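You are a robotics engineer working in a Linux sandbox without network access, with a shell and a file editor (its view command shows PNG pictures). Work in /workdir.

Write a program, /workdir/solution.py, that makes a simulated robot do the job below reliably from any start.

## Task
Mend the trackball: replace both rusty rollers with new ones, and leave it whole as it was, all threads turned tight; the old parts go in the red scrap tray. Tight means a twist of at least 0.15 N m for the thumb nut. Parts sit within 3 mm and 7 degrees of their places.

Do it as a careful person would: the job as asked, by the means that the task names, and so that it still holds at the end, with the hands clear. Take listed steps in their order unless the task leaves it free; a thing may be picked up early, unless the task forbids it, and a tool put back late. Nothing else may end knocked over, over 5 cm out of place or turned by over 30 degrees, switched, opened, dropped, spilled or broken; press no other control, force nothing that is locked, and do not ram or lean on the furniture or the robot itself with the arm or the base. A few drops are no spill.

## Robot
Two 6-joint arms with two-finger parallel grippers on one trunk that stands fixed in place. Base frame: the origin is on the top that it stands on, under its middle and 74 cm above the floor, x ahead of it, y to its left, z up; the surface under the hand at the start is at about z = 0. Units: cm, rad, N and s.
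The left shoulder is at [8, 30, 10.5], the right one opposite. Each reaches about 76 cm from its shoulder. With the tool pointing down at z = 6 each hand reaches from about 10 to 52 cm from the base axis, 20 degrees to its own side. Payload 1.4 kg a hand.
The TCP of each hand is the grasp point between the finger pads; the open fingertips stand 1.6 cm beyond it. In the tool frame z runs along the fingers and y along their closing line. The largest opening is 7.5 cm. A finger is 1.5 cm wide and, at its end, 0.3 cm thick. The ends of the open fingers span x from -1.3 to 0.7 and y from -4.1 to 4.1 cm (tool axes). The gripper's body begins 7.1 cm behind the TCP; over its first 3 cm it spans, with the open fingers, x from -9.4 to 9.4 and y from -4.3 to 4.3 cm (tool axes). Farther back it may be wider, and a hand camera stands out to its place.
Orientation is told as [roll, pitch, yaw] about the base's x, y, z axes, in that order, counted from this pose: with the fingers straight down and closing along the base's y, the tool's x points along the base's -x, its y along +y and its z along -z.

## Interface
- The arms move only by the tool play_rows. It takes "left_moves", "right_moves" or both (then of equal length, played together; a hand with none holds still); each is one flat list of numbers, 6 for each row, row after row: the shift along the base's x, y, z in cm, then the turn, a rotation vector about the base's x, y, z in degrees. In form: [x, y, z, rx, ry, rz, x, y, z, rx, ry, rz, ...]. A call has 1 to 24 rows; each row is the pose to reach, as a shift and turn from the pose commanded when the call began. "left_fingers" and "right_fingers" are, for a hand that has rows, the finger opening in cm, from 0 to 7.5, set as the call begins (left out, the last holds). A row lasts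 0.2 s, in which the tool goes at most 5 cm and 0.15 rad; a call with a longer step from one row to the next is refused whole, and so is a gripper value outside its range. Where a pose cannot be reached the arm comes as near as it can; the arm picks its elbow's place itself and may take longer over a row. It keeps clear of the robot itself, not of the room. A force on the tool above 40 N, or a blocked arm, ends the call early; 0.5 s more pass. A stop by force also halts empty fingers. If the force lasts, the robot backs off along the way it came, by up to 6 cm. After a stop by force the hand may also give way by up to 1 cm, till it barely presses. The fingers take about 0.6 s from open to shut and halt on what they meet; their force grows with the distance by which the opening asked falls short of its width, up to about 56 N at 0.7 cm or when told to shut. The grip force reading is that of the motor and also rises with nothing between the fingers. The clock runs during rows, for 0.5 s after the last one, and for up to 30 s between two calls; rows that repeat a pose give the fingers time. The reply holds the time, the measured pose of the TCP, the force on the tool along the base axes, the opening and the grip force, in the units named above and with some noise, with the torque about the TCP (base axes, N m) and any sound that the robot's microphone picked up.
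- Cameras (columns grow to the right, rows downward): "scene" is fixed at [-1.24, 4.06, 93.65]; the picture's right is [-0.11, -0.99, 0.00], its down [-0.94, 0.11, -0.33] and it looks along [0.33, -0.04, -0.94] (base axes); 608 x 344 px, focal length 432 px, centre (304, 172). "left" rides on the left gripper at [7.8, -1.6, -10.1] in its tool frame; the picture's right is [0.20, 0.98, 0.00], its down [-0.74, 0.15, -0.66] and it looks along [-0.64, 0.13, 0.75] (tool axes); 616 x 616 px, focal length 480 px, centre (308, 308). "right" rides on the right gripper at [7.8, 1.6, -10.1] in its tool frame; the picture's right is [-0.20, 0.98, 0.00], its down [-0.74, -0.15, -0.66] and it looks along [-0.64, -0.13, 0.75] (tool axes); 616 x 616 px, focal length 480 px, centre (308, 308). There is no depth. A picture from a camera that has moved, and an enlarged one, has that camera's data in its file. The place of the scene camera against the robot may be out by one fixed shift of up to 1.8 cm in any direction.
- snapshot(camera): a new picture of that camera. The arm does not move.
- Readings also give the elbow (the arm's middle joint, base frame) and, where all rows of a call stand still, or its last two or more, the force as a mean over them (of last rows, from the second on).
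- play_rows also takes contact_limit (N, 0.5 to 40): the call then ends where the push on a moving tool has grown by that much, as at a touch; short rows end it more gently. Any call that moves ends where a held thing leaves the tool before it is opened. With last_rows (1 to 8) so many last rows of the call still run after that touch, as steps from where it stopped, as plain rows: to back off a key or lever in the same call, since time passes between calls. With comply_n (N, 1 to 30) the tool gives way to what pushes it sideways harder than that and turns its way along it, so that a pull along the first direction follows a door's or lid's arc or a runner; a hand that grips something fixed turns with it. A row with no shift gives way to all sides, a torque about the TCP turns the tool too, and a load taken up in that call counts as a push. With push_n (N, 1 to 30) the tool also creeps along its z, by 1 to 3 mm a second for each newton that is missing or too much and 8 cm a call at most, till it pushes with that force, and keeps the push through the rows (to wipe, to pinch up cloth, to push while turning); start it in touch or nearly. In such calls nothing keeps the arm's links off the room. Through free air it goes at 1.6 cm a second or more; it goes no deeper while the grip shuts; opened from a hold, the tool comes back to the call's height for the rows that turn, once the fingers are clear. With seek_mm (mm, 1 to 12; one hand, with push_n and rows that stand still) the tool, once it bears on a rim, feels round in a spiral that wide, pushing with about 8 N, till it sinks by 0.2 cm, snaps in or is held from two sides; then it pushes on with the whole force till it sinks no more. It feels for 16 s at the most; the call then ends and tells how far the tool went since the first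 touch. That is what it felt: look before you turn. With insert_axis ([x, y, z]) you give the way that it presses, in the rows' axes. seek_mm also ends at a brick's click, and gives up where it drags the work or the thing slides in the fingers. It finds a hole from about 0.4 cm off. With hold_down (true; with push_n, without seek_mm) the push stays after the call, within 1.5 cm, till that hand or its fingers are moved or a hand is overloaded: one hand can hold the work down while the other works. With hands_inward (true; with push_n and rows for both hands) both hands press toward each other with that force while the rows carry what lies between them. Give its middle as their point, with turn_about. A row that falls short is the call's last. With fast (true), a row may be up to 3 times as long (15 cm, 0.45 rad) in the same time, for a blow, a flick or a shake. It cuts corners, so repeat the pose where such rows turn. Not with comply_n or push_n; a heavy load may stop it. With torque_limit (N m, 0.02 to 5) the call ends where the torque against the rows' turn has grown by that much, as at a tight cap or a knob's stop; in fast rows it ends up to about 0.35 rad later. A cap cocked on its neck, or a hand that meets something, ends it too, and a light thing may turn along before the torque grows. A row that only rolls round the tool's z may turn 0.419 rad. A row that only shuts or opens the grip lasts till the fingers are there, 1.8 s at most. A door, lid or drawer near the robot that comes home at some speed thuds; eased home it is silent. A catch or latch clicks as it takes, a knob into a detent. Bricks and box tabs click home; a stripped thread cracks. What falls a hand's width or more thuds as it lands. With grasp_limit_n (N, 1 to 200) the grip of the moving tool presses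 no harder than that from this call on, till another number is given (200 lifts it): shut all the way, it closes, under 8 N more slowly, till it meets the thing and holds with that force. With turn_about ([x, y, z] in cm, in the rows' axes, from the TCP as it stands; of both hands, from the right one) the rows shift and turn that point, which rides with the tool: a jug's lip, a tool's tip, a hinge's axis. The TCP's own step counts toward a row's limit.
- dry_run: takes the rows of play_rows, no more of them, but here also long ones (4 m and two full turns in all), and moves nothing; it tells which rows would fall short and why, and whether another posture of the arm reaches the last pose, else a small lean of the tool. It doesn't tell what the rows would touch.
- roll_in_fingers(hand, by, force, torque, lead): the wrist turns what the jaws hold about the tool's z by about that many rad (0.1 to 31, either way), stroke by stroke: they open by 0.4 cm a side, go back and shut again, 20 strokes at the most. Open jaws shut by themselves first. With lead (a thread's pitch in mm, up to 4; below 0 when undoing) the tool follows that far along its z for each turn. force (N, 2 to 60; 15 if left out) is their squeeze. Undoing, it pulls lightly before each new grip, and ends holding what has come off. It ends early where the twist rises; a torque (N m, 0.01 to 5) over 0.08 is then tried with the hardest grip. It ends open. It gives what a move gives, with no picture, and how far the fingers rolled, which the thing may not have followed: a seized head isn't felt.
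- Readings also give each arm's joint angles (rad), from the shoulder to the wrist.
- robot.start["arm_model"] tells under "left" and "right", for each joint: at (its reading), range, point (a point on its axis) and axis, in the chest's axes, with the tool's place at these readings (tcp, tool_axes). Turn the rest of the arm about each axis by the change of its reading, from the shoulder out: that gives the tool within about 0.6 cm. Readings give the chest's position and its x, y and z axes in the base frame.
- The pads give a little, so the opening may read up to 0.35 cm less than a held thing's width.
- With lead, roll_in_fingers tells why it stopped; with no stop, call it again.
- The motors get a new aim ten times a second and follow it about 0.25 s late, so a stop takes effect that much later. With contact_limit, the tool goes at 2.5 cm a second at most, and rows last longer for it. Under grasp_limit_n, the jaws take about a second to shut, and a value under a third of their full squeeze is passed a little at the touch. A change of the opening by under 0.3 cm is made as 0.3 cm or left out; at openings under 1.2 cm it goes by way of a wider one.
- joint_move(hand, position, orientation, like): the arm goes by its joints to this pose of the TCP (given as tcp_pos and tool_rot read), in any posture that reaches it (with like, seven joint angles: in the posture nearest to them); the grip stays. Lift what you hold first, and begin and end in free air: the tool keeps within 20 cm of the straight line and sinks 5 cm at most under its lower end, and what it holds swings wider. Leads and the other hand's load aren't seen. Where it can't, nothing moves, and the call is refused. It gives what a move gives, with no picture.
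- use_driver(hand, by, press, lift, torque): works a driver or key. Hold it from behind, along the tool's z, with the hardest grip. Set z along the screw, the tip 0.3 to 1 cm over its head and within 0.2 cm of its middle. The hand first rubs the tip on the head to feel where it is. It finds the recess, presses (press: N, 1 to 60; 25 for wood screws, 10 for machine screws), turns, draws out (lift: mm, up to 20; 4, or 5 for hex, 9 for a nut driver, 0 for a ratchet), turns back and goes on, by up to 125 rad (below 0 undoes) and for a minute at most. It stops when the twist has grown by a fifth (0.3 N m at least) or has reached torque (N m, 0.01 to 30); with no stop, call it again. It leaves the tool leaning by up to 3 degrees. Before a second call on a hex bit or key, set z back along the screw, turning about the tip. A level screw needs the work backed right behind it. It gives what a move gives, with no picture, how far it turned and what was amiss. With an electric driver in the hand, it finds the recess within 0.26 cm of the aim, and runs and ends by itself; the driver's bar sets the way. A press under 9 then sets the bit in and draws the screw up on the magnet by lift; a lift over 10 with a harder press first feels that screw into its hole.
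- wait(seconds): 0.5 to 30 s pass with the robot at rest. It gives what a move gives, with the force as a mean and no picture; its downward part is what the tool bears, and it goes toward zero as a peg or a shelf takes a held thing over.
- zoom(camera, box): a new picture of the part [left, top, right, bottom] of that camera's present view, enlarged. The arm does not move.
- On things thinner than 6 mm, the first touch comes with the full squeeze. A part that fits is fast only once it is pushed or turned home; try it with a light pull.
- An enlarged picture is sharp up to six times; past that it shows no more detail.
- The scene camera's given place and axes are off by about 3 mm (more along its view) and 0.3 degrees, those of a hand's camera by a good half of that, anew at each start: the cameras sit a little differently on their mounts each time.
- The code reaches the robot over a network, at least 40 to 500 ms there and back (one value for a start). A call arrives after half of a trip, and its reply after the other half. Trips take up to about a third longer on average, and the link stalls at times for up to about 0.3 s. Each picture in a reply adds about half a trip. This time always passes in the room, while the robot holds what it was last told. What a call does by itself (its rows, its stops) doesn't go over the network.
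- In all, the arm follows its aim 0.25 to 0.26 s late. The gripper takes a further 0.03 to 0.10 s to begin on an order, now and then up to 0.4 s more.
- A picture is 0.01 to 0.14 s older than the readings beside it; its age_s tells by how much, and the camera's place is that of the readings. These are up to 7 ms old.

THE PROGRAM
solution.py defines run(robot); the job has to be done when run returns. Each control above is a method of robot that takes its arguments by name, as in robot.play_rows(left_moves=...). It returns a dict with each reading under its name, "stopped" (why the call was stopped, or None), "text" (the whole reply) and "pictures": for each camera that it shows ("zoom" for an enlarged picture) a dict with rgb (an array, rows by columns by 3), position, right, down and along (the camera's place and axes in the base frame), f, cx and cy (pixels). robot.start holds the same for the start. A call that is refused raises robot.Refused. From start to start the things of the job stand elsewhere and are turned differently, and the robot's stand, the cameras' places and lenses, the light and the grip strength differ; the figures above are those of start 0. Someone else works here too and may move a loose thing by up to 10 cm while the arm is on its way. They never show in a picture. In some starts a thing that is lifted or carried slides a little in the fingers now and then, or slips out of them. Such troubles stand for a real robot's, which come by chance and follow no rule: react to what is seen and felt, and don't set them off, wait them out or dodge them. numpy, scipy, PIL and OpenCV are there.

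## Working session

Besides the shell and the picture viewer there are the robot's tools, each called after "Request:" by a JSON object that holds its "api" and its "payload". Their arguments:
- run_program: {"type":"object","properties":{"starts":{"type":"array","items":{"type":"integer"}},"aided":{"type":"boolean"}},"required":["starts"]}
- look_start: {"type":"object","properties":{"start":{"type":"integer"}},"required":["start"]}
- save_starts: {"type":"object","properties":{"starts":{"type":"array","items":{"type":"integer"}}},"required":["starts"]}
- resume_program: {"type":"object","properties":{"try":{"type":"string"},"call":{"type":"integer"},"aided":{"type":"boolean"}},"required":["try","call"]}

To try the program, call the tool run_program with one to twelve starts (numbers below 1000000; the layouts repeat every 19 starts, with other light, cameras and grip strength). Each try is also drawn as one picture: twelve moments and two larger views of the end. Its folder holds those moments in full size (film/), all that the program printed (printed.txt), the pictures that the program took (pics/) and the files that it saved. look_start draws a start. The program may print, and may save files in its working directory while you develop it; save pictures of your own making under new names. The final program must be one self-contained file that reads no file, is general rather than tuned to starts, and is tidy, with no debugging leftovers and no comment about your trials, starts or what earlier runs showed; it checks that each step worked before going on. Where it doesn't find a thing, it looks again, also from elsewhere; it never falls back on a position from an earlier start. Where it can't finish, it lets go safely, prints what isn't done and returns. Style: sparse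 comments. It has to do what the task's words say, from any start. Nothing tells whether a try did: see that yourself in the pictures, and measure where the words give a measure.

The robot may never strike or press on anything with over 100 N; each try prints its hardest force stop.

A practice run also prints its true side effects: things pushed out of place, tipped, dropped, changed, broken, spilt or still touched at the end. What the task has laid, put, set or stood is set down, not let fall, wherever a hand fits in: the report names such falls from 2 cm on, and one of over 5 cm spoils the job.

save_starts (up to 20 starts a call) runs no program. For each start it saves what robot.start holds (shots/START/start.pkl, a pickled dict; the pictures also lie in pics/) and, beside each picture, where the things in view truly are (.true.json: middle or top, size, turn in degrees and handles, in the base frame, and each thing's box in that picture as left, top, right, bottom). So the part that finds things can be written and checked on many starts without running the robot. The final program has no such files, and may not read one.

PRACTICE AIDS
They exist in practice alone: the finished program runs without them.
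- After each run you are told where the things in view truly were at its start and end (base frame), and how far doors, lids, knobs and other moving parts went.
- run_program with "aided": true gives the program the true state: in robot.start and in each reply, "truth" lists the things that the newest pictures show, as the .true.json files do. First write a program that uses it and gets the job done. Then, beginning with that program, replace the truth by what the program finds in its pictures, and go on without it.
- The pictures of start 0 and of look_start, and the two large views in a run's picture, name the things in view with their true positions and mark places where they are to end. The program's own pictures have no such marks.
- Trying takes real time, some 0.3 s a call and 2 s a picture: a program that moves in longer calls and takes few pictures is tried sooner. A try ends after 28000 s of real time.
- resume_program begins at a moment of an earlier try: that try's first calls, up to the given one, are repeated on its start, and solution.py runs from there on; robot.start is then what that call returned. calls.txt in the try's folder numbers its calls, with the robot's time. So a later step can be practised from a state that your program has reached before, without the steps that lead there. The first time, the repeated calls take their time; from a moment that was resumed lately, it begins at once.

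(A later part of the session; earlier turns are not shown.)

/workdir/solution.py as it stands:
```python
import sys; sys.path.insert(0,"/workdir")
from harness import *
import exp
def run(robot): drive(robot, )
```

```bash
cd /workdir; grep -B9 -A8 "#666 MISHAP" runs/034_start88/trace.txt | cut -c1-175; echo ...; grep -A12 "#691 MISHAP" runs/034_start88/trace.txt | cut -c1-175; echo;  grep -B14 -A14 "MISHAP" runs/034_start87/trace.txt | cut -c1-175; echo; grep -B4 -A3 "MISHAP" runs/034_start76/trace.txt | cut -c1-175; grep "twist_home\|gauge" runs/034_start90/trace.txt | tail -8 | cut -c1-200
```

```text
#644    settle z8.87 [-0.04 0.07 0.24] -> [0.11 0.08 -0.03 -0.3 -0.2 0.0] n10 F[0.0, -0.4, -0.9] T[-0.02, -0.05, 0.04] w2.19 g29
#645   load thumb nut 0.86/0.53 [0.08 -0.01 0.06 -0.1 0.2 0.0] (4.95 -5.19 7.07 y148) w2.19 case 0.56/358[0.02 -0.02 0.02 0.0 -0.0 -0.2] ar 0.62/326[0.00 0.02 -0.02 0.0 -0.0 0
#653    settle z8.69 [-0.13 -0.02 0.07] -> [-0.04 0.05 0.08 -0.3 -0.0 -0.0] n7 F[-5.2, -3.7, -3.2] T[0.04, -0.08, -0.04] w2.19 g30
#656    wind -3.59 [0.32 -0.18 0.18 -0.6 -1.8 0.4] F[0.7, 0.6, 1.2] T[-0.34, 0.15, 0.09] w2.19 g29
#658    stud [0.14 0.02 1.69] (5.08 -4.91 8.43 y-58 l13) F[-5.8, -5.1, -2.5] T[0.09, -0.31, 0.1] w2.19 g29
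#663    grip (3.7,) (4.99 -5.09 8.20 y-58 l14) F[1.5, 1.2, 0.9] T[-0.01, 0.03, 0.0] w3.70 g0
#664   travel right (4.70 -5.51 10.51 y39 l6) 5.7s
#665   gauge 0.503 -> 0.511 case 0.67/241[-0.08 -0.15 -0.00 -0.2 0.2 -0.2] ar 0.68/132[-0.01 -0.01 0.02 0.1 -0.1 -0.1]
#666    settle z9.74 [0.30 0.39 1.33] -> [0.30 0.39 1.33 1.1 -0.9 0.1] n0 F[2.4, 1.9, 1.2] T[-0.07, -0.02, -0.03] w3.70 g0
#666 MISHAP Mishap: the hand was stopped on its way down
#666 RECOVER {'keep': True}
#667    grip (4.9,) (4.46 -5.60 8.04 y39 l5) F[8.1, 6.6, 5.2] T[-0.01, 0.15, 0.0] w4.89 g0
#669   travel right (4.63 -5.36 10.81 y39 l6) 2.6s
#670   gauge 0.511 -> 0.462 case 0.71/232[-0.06 -0.06 0.04 -0.0 0.0 -0.2] ar 0.70/132[-0.01 -0.01 0.02 0.0 -0.1 -0.1]
#671    settle z9.69 [0.42 0.48 1.33] -> [0.42 0.48 1.33 1.0 -1.1 0.3] n0 F[6.2, 5.1, 3.2] T[-0.06, 0.03, -0.02] w3.70 g0
#671 MISHAP Mishap: the hand was stopped on its way down
#671 RECOVER {'keep': True}
#672    grip (4.9,) (4.33 -5.69 8.03 y39 l5) F[5.6, 4.0, 4.1] T[0.0, 0.13, 0.04] w4.89 g0
...
#691 MISHAP Mishap: the hand was stopped on its way down
#691 RECOVER {'keep': False}
#692    grip (4.9,) (4.31 -5.79 8.03 y39 l4) F[5.5, 5.5, 3.4] T[0.01, 0.09, -0.05] w4.89 g0
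#694   travel right (4.55 -5.50 10.46 y39 l6) 2.6s
#695   gauge 0.434 -> 0.436 case 0.71/224[0.05 -0.03 0.03 -0.0 -0.0 -0.1] ar 0.71/132[-0.01 -0.01 0.01 0.0 -0.0 0.0]
#704    settle z9.66 [-0.11 0.09 0.53] -> [-0.15 0.03 0.06 -0.3 0.4 0.3] n8 F[7.8, 6.2, 1.9] T[-0.02, -0.01, 0.02] w3.70 g0
#707    settle z8.46 [0.46 0.49 0.32] -> [-0.02 0.04 0.19 -0.1 0.1 0.3] n2 F[0.2, -1.1, -1.0] T[-0.04, 0.01, 0.0] w3.70 g0
#710    settle z8.46 [0.25 0.49 0.25] -> [0.02 -0.08 -0.10 -0.3 -0.1 0.3] n1 F[-4.6, -5.2, -2.6] T[0.01, -0.07, 0.02] w3.70 g0
#711    wind -3.79 [0.09 -0.25 0.04 -0.7 -0.5 0.2] F[5.3, 4.5, 2.8] T[-0.03, -0.33, 0.06] w2.35 g30
#716    settle z8.40 [0.10 0.80 0.18] -> [0.14 0.14 0.20 -0.1 -0.5 0.2] n3 F[-0.8, -1.3, -0.4] T[-0.06, 0.01, 0.0] w3.75 g0
#717    wind -3.80 [-0.04 -0.19 -0.26 -0.6 -0.4 -0.2] F[-2.1, -1.4, -1.1] T[-0.16, -0.02, 0.08] w2.27 g27
#722    settle z8.34 [-0.03 0.82 0.24] -> [0.14 0.24 -0.16 -0.2 -0.3 0.5] n3 F[4.6, 4.5, 1.1] T[-0.02, -0.01, -0.02] w3.67 g0
#723    wind -3.80 [0.01 -0.26 0.01 -0.6 -0.4 -0.3] F[0.6, -1.5, -0.5] T[-0.05, -0.16, 0.04] w2.24 g23

#355    grip (0, 30) (-16.26 -13.42 2.48 y-42 l34) F[1.3, 0.8, 0.2] T[0.01, 0.0, 0.04] w1.29 g26
#358   load new roller 0.73/0.58 [-0.09 -0.01 -0.01 0.1 2.1 0.4] (-15.48 -13.53 4.48 y-48) w1.29 case 0.72/55[-0.01 -0.03 -0.04 -0.1 0.0 0.0] ar 0.61/194[0.02 0.01 -0.02 0.0 0
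#359   travel right (3.14 -0.53 6.96 y90 l7) 7.0s
#360   load new roller 0.70/0.58 [-0.00 0.00 -0.01 -0.0 0.0 -0.0] (3.23 -0.17 6.14 y90) w1.29 case 0.61/681[0.02 0.04 -0.04 0.0 -0.0 0.1] ar -
#369    settle z5.35 [0.02 0.08 0.02] -> [0.02 -0.07 -0.17 -0.8 -0.4 0.1] n8 F[1.6, 2.4, 1.4] T[0.02, -0.08, -0.04] w1.29 g28
#370   load new roller 0.73/0.58 [-0.00 -0.00 -0.00 0.0 0.1 0.0] (3.38 0.02 4.69 y90) w1.29 case 0.59/568[0.01 0.02 -0.05 -0.0 0.1 -0.0] ar -
#377    settle z4.84 [0.04 -0.05 0.02] -> [-0.00 -0.00 -0.14 -0.5 -0.2 0.2] n6 F[2.2, 2.5, 0.5] T[-0.03, -0.04, 0.0] w1.29 g28
#378   load new roller 0.72/0.58 [-0.00 -0.00 -0.01 0.0 0.4 0.0] (3.42 -0.10 4.17 y90) w1.29 case 0.60/549[0.04 -0.02 -0.02 -0.0 0.0 -0.0] ar -
#382    settle z4.53 [-0.03 -0.08 -0.18] -> [-0.01 0.01 -0.14 -0.1 -0.1 0.1] n3 F[-0.3, -0.1, 0.9] T[-0.05, -0.05, -0.04] w1.29 g28
#383   load new roller 0.72/0.58 [-0.00 -0.00 -0.01 -0.0 0.9 -0.0] (3.40 -0.13 3.91 y90) w1.29 case 0.60/538[0.00 -0.01 0.02 -0.0 -0.0 0.0] ar -
#385    grip (2.8,) (3.37 -0.49 4.62 y90 l9) F[-0.6, 0.4, -0.1] T[0.01, -0.01, -0.03] w2.81 g0
#387   locate new roller 0.75/1.00 [0.08 -0.01 0.10 -6.3 0.0 1.7] (3.43 -0.01 3.70 y92)  case 0.60/690[-0.01 -0.00 -0.06 -0.0 0.1 0.1] ar 0.59/44[0.00 -0.00 0.00 0.0 -0.0 0.0]
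#388   travel right (1.10 -1.89 9.90 y39 l4) 4.3s
#389   locate new roller 0.67/0.82 [-0.01 -0.09 0.10 -0.4 -0.0 -0.1] (3.42 -0.10 3.81 y92)  case 0.61/834[-0.04 0.07 -0.02 0.1 0.1 0.1] ar 0.79/57[-0.00 0.00 0.00 0.0 -0.0 0.0
#389 MISHAP Mishap: a new roller does not sit right
#389 RECOVER {'keep': True}
#390    grip (4.01,) (1.07 -1.75 9.89 y39 l4) F[-1.9, -2.0, -0.7] T[0.03, -0.01, -0.02] w3.98 g0
#392   travel right (3.49 -0.35 9.22 y91 l5) 3.4s
#393   locate new roller 0.73/1.00 [0.00 0.07 -0.08 0.4 0.0 -0.0] (3.42 -0.03 3.72 y92)  case 0.61/758[0.18 -0.14 -0.03 -0.0 -0.1 -0.3] ar 0.50/49[-0.00 -0.00 0.00 0.0 -0.0 0.
#397    settle z6.58 [-0.09 0.01 0.13] -> [-0.02 -0.04 0.07 -0.2 -0.0 -0.0] n3 F[7.5, 5.2, 2.2] T[0.04, 0.07, -0.08] w2.81 g0
#398   locate new roller 0.72/1.00 [-0.01 -0.02 0.03 -0.3 -0.0 0.0] (3.42 -0.05 3.75 y92)  case 0.59/642[0.02 0.01 -0.01 0.1 0.0 -0.1] ar -
#399    settle z5.11 [-0.05 -0.05 -0.05] -> [-0.05 -0.05 -0.05 -0.2 -0.0 0.1] n0 F[6.2, 4.4, 1.5] T[-0.03, 0.04, 0.03] w2.81 g0
#400   locate new roller 0.66/1.00 [0.01 0.00 0.01 -0.1 -0.0 -0.0] (3.42 -0.05 3.76 y92)  case 0.60/567[0.07 -0.02 -0.05 -0.0 -0.0 -0.1] ar -
#401    settle z4.62 [0.01 0.02 0.14] -> [0.01 0.02 0.14 -0.0 -0.3 0.0] n0 F[6.0, 3.9, 1.7] T[0.01, 0.06, 0.04] w2.81 g0
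#402    grip (0, 30) (3.46 -0.50 4.41 y91 l6) F[-7.1, -6.3, -0.4] T[0.05, 0.0, 0.02] w1.29 g26
#405   load new roller 0.69/0.52 [0.02 -0.01 -0.02 -0.0 -0.1 -0.2] (3.40 -0.05 6.26 y92) w1.29 case 0.60/665[-0.03 0.13 -0.01 0.1 -0.0 0.1] ar -
#406   travel right (3.23 -0.57 6.42 y90 l10) 4.1s
#407   load new roller 0.70/0.53 [0.01 -0.00 -0.01 0.0 0.0 0.1] (3.32 -0.20 5.78 y90) w1.29 case 0.57/697[-0.03 0.00 -0.03 -0.0 0.1 -0.0] ar -
#410    settle z5.17 [0.09 0.03 0.20] -> [-0.01 -0.03 0.00 -0.1 -0.0 -0.1] n2 F[-2.6, -2.7, -2.1] T[0.04, -0.05, 0.03] w1.29 g25

#394   load new roller 0.70/0.60 [0.01 0.01 0.10 0.0 -4.1 -0.1] (-0.05 3.34 5.96 y0) w1.29 case 0.64/676[0.02 0.04 0.01 0.0 -0.0 0.0] ar 0.58/45[0.00 -0.00 -0.03 -0.1 0.1 -0.0
#404    settle z5.50 [0.06 -0.02 -0.17] -> [-0.07 -0.01 0.29 -0.0 0.2 0.1] n9 F[-8.9, -8.0, -3.0] T[0.04, -0.05, -0.01] w1.29 g28
#405   load new roller 0.73/0.61 [-0.02 0.01 -0.03 0.0 -3.4 -0.1] (0.05 3.37 4.34 y0) w1.29 case 0.62/621[0.11 -0.04 -0.04 -0.0 -0.1 -0.1] ar 0.60/45[0.00 -0.00 -0.02 -0.1 0.0
#407    settle z4.99 [-0.05 0.05 0.34] -> [-1.05 -1.45 -0.19 -4.5 3.4 -0.5] n1 F[-8.6, -9.0, 0.6] T[0.19, 0.04, 0.11] w1.29 g27
#407 MISHAP Mishap: the hand was stopped on its way down
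#407 RECOVER {'keep': True}
#408   load new roller 0.71/0.61 [0.03 -0.00 -0.02 -0.0 1.9 -0.0] (0.96 4.79 4.27 y1) w1.29 case 0.53/658[-0.10 -0.13 -0.05 -0.2 0.1 0.2] ar -
#410   travel right (-0.62 3.03 6.40 y0 l3) 1.8s
--
#524   travel left (-11.16 36.90 15.28 y2 l3) 6.3s
#525   travel right (-9.79 -5.54 10.04 y54 l5) 4.2s
#526   spot thumb nut ('0.75/1.00', '(-9.73 -3.60 1.39 y-0)') 0.7s
#526   locate thumb nut 0.75/1.00 [-1.60 -0.33 -0.62 -0.9 -53.8 0.1] (-9.72 -3.60 1.39 y-0)  case 0.63/355[0.07 -0.16 -0.07 -0.2 0.1 -0.0] ar 0.58/164[-0.00 0.01 -0.01 0.1 -0.
#526 MISHAP Mishap: no hand can get at a thumb nut
#526 RECOVER {'keep': True}
#527    grip (4.01,) (-9.64 -5.55 10.00 y54 l4) F[0.3, 0.1, 0.1] T[0.03, -0.02, 0.03] w3.98 g0
#529   travel right (-11.10 -35.50 15.32 y-1 l2) 4.9s
#756    twist_home False [0.1, 0.11, 0.1] (5.01 -4.77 8.27 y-101 l9) F[3.5, -3.2, 0.6] T[0.03, -0.35, 0.1] w2.16 g51
#767    twist_home False [0.12, 0.08, 0.1] (5.00 -4.89 8.27 y-101 l9) F[-1.2, 1.7, -2.4] T[-0.23, -0.27, 0.1] w2.16 g50
#777    twist_home False [0.14, 0.18, 0.12, 0.1, 0.13, 0.07] (5.01 -4.72 8.08 y-97 l9) F[4.2, -4.3, 3.1] T[-0.06, -0.43, 0.07] w2.20 g51
#787    twist_home False [0.11, 0.07, 0.12] (4.98 -4.88 8.13 y-100 l9) F[7.4, -5.4, 2.3] T[0.14, 0.12, 0.12] w2.20 g51
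#797    twist_home False [0.17, 0.13, 0.11, 0.11, 0.13, 0.12] (4.88 -4.87 8.07 y-66 l9) F[-3.0, 2.1, -0.3] T[0.19, 0.1, 0.12] w2.20 g51
#809    twist_home False [0.12, 0.16, 0.17, 0.2] (5.13 -4.80 8.08 y-104 l9) F[4.7, -5.6, 2.3] T[0.16, -0.37, 0.2] w2.20 g51
#820    twist_home True [0.28, 0.37, 0.45, 0.5] (4.69 -5.18 8.01 y16 l8) F[-7.4, 4.7, 0.9] T[0.1, -0.09, 0.5] w2.16 g51
#824   gauge -0.001 -> 0.032 case 0.64/257[0.03 0.05 -0.02 0.0 0.0 0.2] ar 0.74/145[-0.00 0.00 -0.01 0.0 0.0 -0.0]
```

```bash
cd /workdir; python - <<'E'
import cv2
a=cv2.imread('runs/034_start90/film.png'); cv2.imwrite('v/a.png',a[600:,:])
E
```

```text
(no output)
```

View /workdir/v/a.png

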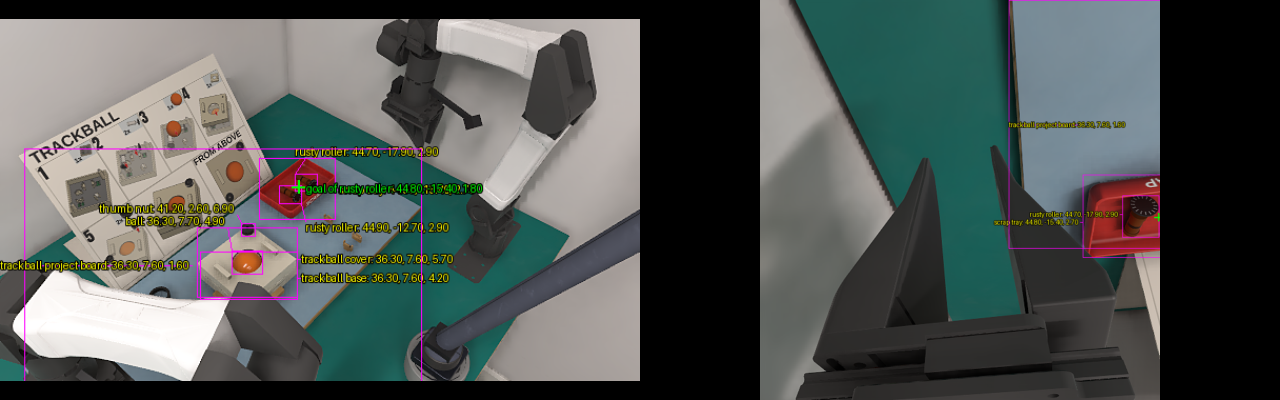

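```bash
cd /workdir && ls && wc -l src/*.py && cat build.sh drv.sh && cat src/d_arm.py
```

```text
__pycache__
build.sh
drv.sh
dv.py
ed.py
exp.py
harness.py
job.py
lg.py
mont.py
obs_tiles.pkl
old
pics
runs
shots
show.py
solution.py
src
start0
sv.py
t1.py
t10.py
t11.py
t12.py
t13.py
t14.py
t15.py
t16.py
t2.py
t3.py
t4.py
t5.py
t6.py
t7.py
t8.py
t9.py
v
  214 src/a_geom.py
  167 src/b_models.py
  266 src/c_view.py
  322 src/d_arm.py
  297 src/e_bench.py
  475 src/f_job.py
 1741 total
#!/bin/bash
cd /workdir; cat src/*.py > job.py
#!/bin/bash
# drv.sh 'args for drive'
cd /workdir; ./build.sh
printf 'import sys; sys.path.insert(0,"/workdir")\nfrom harness import *\nimport exp\ndef run(robot): drive(robot, %s)\n' "$1" > solution.py
python -c "import job" 


# ---------------------------------------------------------------- arms

JOINTS = [0, 1, 3, 4, 5, 6]
FRICTION = np.array([4.0, 10.0, 6.0, 4.5, 5.0, 4.5]) * 1e-3
BENT = 0.35
PARKED = {"left": (25, 40, 10), "right": (25, -33, 10)}
PLAY = np.array([2.0, 4.0, 3.0, 3.0, 3.0, 3.0]) * 1e-3


def read_tool(reply, hand):
    return frame(reply[hand + "_tcp_pos"], Rotation.from_euler("xyz", reply[hand + "_tool_rot"]).as_matrix() @ DOWN)


def lever(r):
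    """Turns a shift and turn about one point into those about a point r from it."""
    A = np.eye(6)
    A[:3, 3:] = np.cross(np.eye(3), r).T
    return A


def blend(a, b, step=0.12):
    n = int(np.abs((b - a) * (1.4, 1.4, 1.2, 1, 1, 0.9)).max() / step) + 1
    return [a + (b - a) * (k + 1) / n for k in range(n)]


def root(covariance):
    value, axes = np.linalg.eigh(covariance)
    return axes * np.sqrt(np.maximum(value, 1e-12))


class Arm:
    """One arm, commanded in the trackball's frame. A filter learns from pictures how its readings err."""

    def __init__(self, robot, hand):
        self.robot, self.hand, self.reply = robot, hand, robot.start
        model, chest = robot.start["arm_model"][hand], robot.start
        body = frame(chest["chest position"], np.array(chest["chest axes"]).T)
        self.zero, self.range = np.array(model["at"])[JOINTS], np.array(model["range"])[JOINTS]
        self.points = apply(body, model["point"])[JOINTS]
        self.axes = unit(np.array(model["axis"])[JOINTS] @ body[:3, :3].T)
        self.home = body @ frame(model["tcp"], Rotation.from_matrix(np.array(model["tool_axes"]).T).as_matrix())
        self.q = self.invert(read_tool(robot.start, hand), self.zero, self.read)
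        self.aim = self.q.copy()
        self.lag = np.array([-FRICTION, FRICTION])
        self.stated_mount = inv(read_tool(robot.start, hand)) @ View(robot.start["pictures"][hand]).pose
        self.mount, self.base, self.calibrated = self.stated_mount, np.eye(4), False
        # errors: lasting joint offsets, passing ones, the stand's place, the camera's mount, the case's play
        self.error = np.zeros(27)
        self.doubt = np.diag(np.r_[0.025, 0.025, 0.03, 0.04, 0.05, 0.05, PLAY,
                                   2.0, 2.0, 0.2, 0.003, 0.003, 0.05, [0.06] * 3, [0.003] * 3, 0.04, 0.04, 0.004] ** 2)
        self.parked = self.above(frame(PARKED[hand], pointing(0)), 5)

    @property
    def width(self):
        return self.reply[self.hand + "_width"]

    @property
    def stand(self):
        return nudge(self.base, self.error[12:18])

    @property
    def shoulder(self):
        return apply(self.stand, self.points[0])

    def chain(self, q):
        M, axes, points = np.eye(4), [], []
        for axis, point, angle in zip(self.axes, self.points, q - self.zero):
            axes.append(M[:3, :3] @ axis), points.append(apply(M, point))
            R = turn(axis * angle)
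            M = M @ frame(point - R @ point, R)
        return M @ self.home, axes, points

    def joints(self, q):
        return apply(self.stand, self.chain(q)[2])

    def elbow_room(self, q):
        return WALL[0].distance(self.joints(q)[2:3])[0] - 5.5

    def read(self, q):
        """The tool's pose as the motors tell it, and its Jacobian."""
        M, axes, points = self.chain(q)
        return M, np.vstack([np.cross(axes, M[:3, 3] - points).T, np.transpose(axes)])

    def true(self, q):
        M, J = self.read(q + self.error[:6] + self.error[6:12])
        B = self.stand
        return B @ M, np.vstack([B[:3, :3] @ J[:3], B[:3, :3] @ J[3:]])

    @property
    def tool(self):
        return self.true(self.q)[0]

    @property
    def lens(self):
        return nudge(self.mount, self.error[18:24])

    @staticmethod
    def invert(goal, q, model):
        weight = np.array([1, 1, 1, 20, 20, 20])
        for _ in range(30):
            M, J = model(q)
            e, J = gap(goal, M) * weight, J * weight[:, None]
            if norm(e) < 2e-3:
                return q
            step = np.linalg.solve(J.T @ J + 0.3 * np.eye(6), J.T @ e)
            q = q + step * min(1, 0.4 / np.abs(step).max())
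        return None

    def solve(self, goal, margin=0.025):
        """Joint angles that bring the tool to the goal, or None."""
        B = inv(self.stand) @ goal
        out = heading(B[:3, 3] - self.points[0])
        q = self.zero.copy()
        q[0] += out * self.axes[0, 2]
        q[5] += wrap(heading(B[:3, 1]) - np.pi / 2 - out) * self.axes[5, 2]
        q = self.invert(goal, q, self.true)
        if q is None or self.elbow_room(q) < 2.5 or self.bend(q) < BENT:
            return None
        return q if np.all(self.limited(q, margin) == q) else None

    def misread(self, q):
        """By how much the real angles exceed the readings, which err in the tool's lean far more than in its place."""
        offsets = self.error[:6]
        shift = self.home[:3, 3] - self.chain(self.zero + np.r_[0, 0, 0, offsets[3:]])[0][:3, 3]
        return offsets + np.linalg.lstsq(self.read(q + offsets)[1], np.r_[shift, 0, 0, 0], rcond=1e-4)[0]

    def bend(self, q):
        return q[2] + min(self.misread(q)[2] + 0.06, 0)

    def limited(self, q, margin):
        """The nearest angles that keep off the joints' stops, both as read and really."""
        off = self.misread(q)
        off -= np.clip(off, -0.035, 0.035)
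        return np.clip(q, self.range[:, 0] + margin - np.minimum(off, 0), self.range[:, 1] - margin - np.maximum(off, 0))

    def outward(self, point):
        return heading(np.asarray(point[:2]) - self.shoulder[:2])

    def yaw_at(self, place):
        """The way the hand faces, counted within half a turn of the way to a place."""
        out = self.outward(place[:3, 3])
        return out + wrap(facing(self.tool) - out)

    def upright(self, point, yaw):
        """The tool's pose at a point, leant outward little more than the wrist needs, or None."""
        for lean in range(4, 41, 2):
            M = frame(point, pointing(yaw, rad(lean), self.outward(point)))
            if self.solve(M, 0.08) is not None:
                return M

    def note(self, reply):
        self.reply = reply
        self.moved_to(self.invert(read_tool(reply, self.hand), self.aim, self.read))
        return reply

    def moved_to(self, q):
        keep = np.ones(27)
        keep[6:12] = np.exp(-norm((q - self.q) * (1, 1, 1, 1, 1, 0.3)) / 0.25)
        self.error *= keep
        self.doubt *= np.outer(keep, keep)
        self.doubt[6:12, 6:12] += np.diag(PLAY ** 2 * (1 - keep[6:12] ** 2))
        self.q = q

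    def send(self, aims, opening=None, **options):
        """Plays joint aims as rows, split where a step is too long."""
        poses, last, stride = [], self.aim, 3 if options.get("fast") else 1
        for aim in aims:
            d = gap(self.read(aim)[0], self.read(last)[0])
            n = int(max(norm(d[:3]) / 4.8, norm(d[3:]) / 0.147) / stride) + 1
            poses += [last + (aim - last) * (k + 1) / n for k in range(n)]
            last = aim
        if opening is not None:
            options[self.hand + "_fingers"] = float(np.clip(opening, 0, 7.5))
        for k in range(0, len(poses), 24):
            origin = self.read(self.aim)[0]
            rows = np.array([gap(self.read(q)[0], origin) for q in poses[k:k + 24]])
            rows[:, 3:] = np.degrees(rows[:, 3:])
            reply = self.robot.play_rows(**{self.hand + "_moves": rows.ravel().tolist()}, **options)
            self.aim = poses[k:k + 24][-1]
            self.note(reply)
            if reply["stopped"] or "out of reach" in reply["text"]:
                self.aim = self.q.copy()
                return False
        return True

    def follow(self, path, learn=True, **options):
        """Leads the joints along a path, with each aim ahead by what friction takes."""
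        steps = np.diff([self.q] + list(path), axis=0)
        aims, way = [], np.zeros(6)
        for q, step in zip(path, steps):
            way = np.where(np.abs(step) > 3e-4, np.sign(step), way)
            aims.append(q + np.where(way > 0, self.lag[1], np.where(way < 0, self.lag[0], self.lag.mean(0))))
        done = self.send(aims, **options)
        if done and learn:
            for j in np.flatnonzero(np.abs(steps.sum(0)) > 0.015):
                side = int(way[j] > 0)
                self.lag[side, j] += 0.3 * np.clip(self.aim[j] - self.q[j] - self.lag[side, j], -0.006, 0.006)
        return done

    def leant(self, M, q, margin):
        """Angles near q that bring the tool to a pose, leant outward as far as the arm needs it."""
        across, lean = flat(0, 0, 0, self.outward(M[:3, 3]))[:3, 1], 0.0
        while lean < 1.2:
            found = self.invert(nudge(M, np.r_[0, 0, 0, -lean * across]), q, self.true)
            if found is None or self.bend(found) < min(BENT, self.bend(q) - 0.01):
                lean += 0.04
                continue
            allowed = self.limited(found, margin)
            if found[3] - allowed[3] < 0.003:
                return allowed
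            lean += 0.4 * (found[3] - allowed[3])
        raise Mishap("a place is out of the arm's reach")

    def line(self, goal, step=2.0):
        start = self.tool
        d = gap(goal, start)
        n = int(max(norm(d[:3]) / step, norm(d[3:]) / 0.13)) + 1
        path = [self.q]
        for k in range(n):
            path.append(self.leant(nudge(start, d * (k + 1) / n), path[-1], 0.012))
        return path[1:]

    def slide(self, goal, step=2.0, **options):
        return self.follow(self.line(goal, step), **options)

    def lifted(self, q, height):
        """The same posture with the tool at least so high."""
        M = self.true(q)[0]
        return self.leant(raised(M, max(height - M[2, 3], 0)), q, 0.02)

    def above(self, goal, height):
        q = self.solve(goal, 0.0)
        if q is None:
            raise Mishap("a place is out of the arm's reach")
        return self.lifted(q, goal[2, 3] + height)

    def settle(self, goal, within=0.04, tries=10):
        """Trims the tool's place, mostly with the wrist, whose friction leaves the finest steps."""
        push = np.zeros(6)
        for count in range(tries):
            M, J = self.true(self.q)
            e = gap(goal, M)
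            if norm(e[:3] * (1, 1, 0.3)) < within + 0.001 * count ** 2 and norm(e[3:]) < 0.02 or norm(e[:3]) > 1.2:
                break
            weight = np.array([1, 1, 0.3, 2, 2, 2])
            free = np.ones(6, bool)
            for _ in range(2):
                step = np.zeros(6)
                step[free] = np.linalg.lstsq(J[:, free] * weight[:, None], e * weight, rcond=None)[0]
                free &= np.abs(step) > (0.003, 0.005, 0.004, 0, 0, 0.005)
            way = np.sign(step) * (np.abs(step) > 8e-4)
            push = np.clip(np.where(way == np.sign(push), push + 0.7 * step, 1e-6 * way), -0.025, 0.025)
            aim = self.q + step + push + np.where(way > 0, self.lag[1], np.where(way < 0, self.lag[0], self.lag.mean(0)))
            self.send([self.limited(aim, 0.004)])
        return gap(goal, self.tool)

    def grip(self, opening, force=200):
        self.send([self.q + self.lag.mean(0)] * 2, opening, grasp_limit_n=force)
        return self.width

    def look(self):
        view = View(self.robot.snapshot(camera=self.hand)["pictures"][self.hand])
        self.moved_to(self.invert(view.pose @ inv(self.stated_mount), self.q, self.read))
        view.pose = self.lens
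        view.free[int(0.78 * view.size[1]):] = 0
        for side in (-1, 1):
            P = finger_points(self.width, side)
            heel = np.array([(0.7, 2.3, -5), (0.7, 0, -5), (-5.5, 0, -5), (0.7, 2.3, -7), (0.7, 0, -7), (-5.5, 0, -7)])
            heel = (heel + (0, self.width / 2, 0)) * (1, side, 1)
            view.block(P[[0, 1, 3, 4, 5, 6, 7, 8]])
            view.block(np.vstack([P[[1, 2, 4, 7]], heel]))
        view.pose = self.tool @ self.lens
        return view

    def find_mount(self, picture):
        """Measures where the camera sits, from the open fingers in its picture."""
        view = View(picture)
        view.pose = self.stated_mount
        fit = Fit([view], fingers(self.width), np.eye(4), np.r_[[0.2] * 3, [0.002] * 3]).search()
        self.mount = inv(fit.pose) @ self.stated_mount
        return fit.quality

    def allow(self, shift, angle, play=False):
        """Allows that the board may have been pushed so far, or the case within its play on the board."""
        H = np.zeros((27, 3))
        H[[12, 13, 17, 24, 25, 26], [0, 1, 2] * 2] = np.outer((1, play), (shift, shift, angle)).ravel()
        H[12:14, 2] = np.cross(Z * angle, self.base[:3, 3])[:2]
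        self.doubt += H @ H.T

    def sensitivity(self, on_board):
        """How landmarks seem to shift and turn about their origin with each of the errors."""
        M, J = self.true(self.q)
        eye = (M @ self.lens)[:3, 3]
        J = lever(-M[:3, 3]) @ J
        return np.c_[-J, -J, -lever(-self.base[:3, 3]), -lever(-eye) @ np.kron(np.eye(2), M[:3, :3]),
                     np.eye(6)[:, [0, 1, 5]] * on_board]

    def sight(self, view, shape, on_board, least=0.35):
        """Fits landmarks in the view and corrects the arm and the view by them. None if they aren't seen."""
        H, guess = self.sensitivity(on_board), flat(*self.error[24:26], 0, self.error[26]) if on_board else HERE
        expected = H @ self.doubt @ H.T
        loose = expected + np.diag(np.r_[[0.05] * 3, [0.002] * 3] ** 2)
        fit = Fit([view], shape, guess, root(loose))
        if len(view.edges(shape, guess)) < 40:
            return None
        if norm(loose[:3, :3]) < 0.3 ** 2:
            fit.refine()
        if fit.quality < 0.5:
            fit = Fit([view], shape, guess, root(2 * loose)).search()
        if fit.quality < least or fit.count < 40:
            return None
        prior = inv(fit.slack @ fit.slack.T)
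        learnt = inv(fit.covariance) - prior
        noise = inv(learnt + 1e-3 * prior)
        seen = noise @ inv(fit.covariance) @ gap(fit.pose, guess)
        gain = self.doubt @ H.T @ inv(expected + noise)
        self.error += gain @ seen
        self.doubt = (np.eye(27) - gain @ H) @ self.doubt
        view.pose = self.tool @ self.lens
        return fit
```

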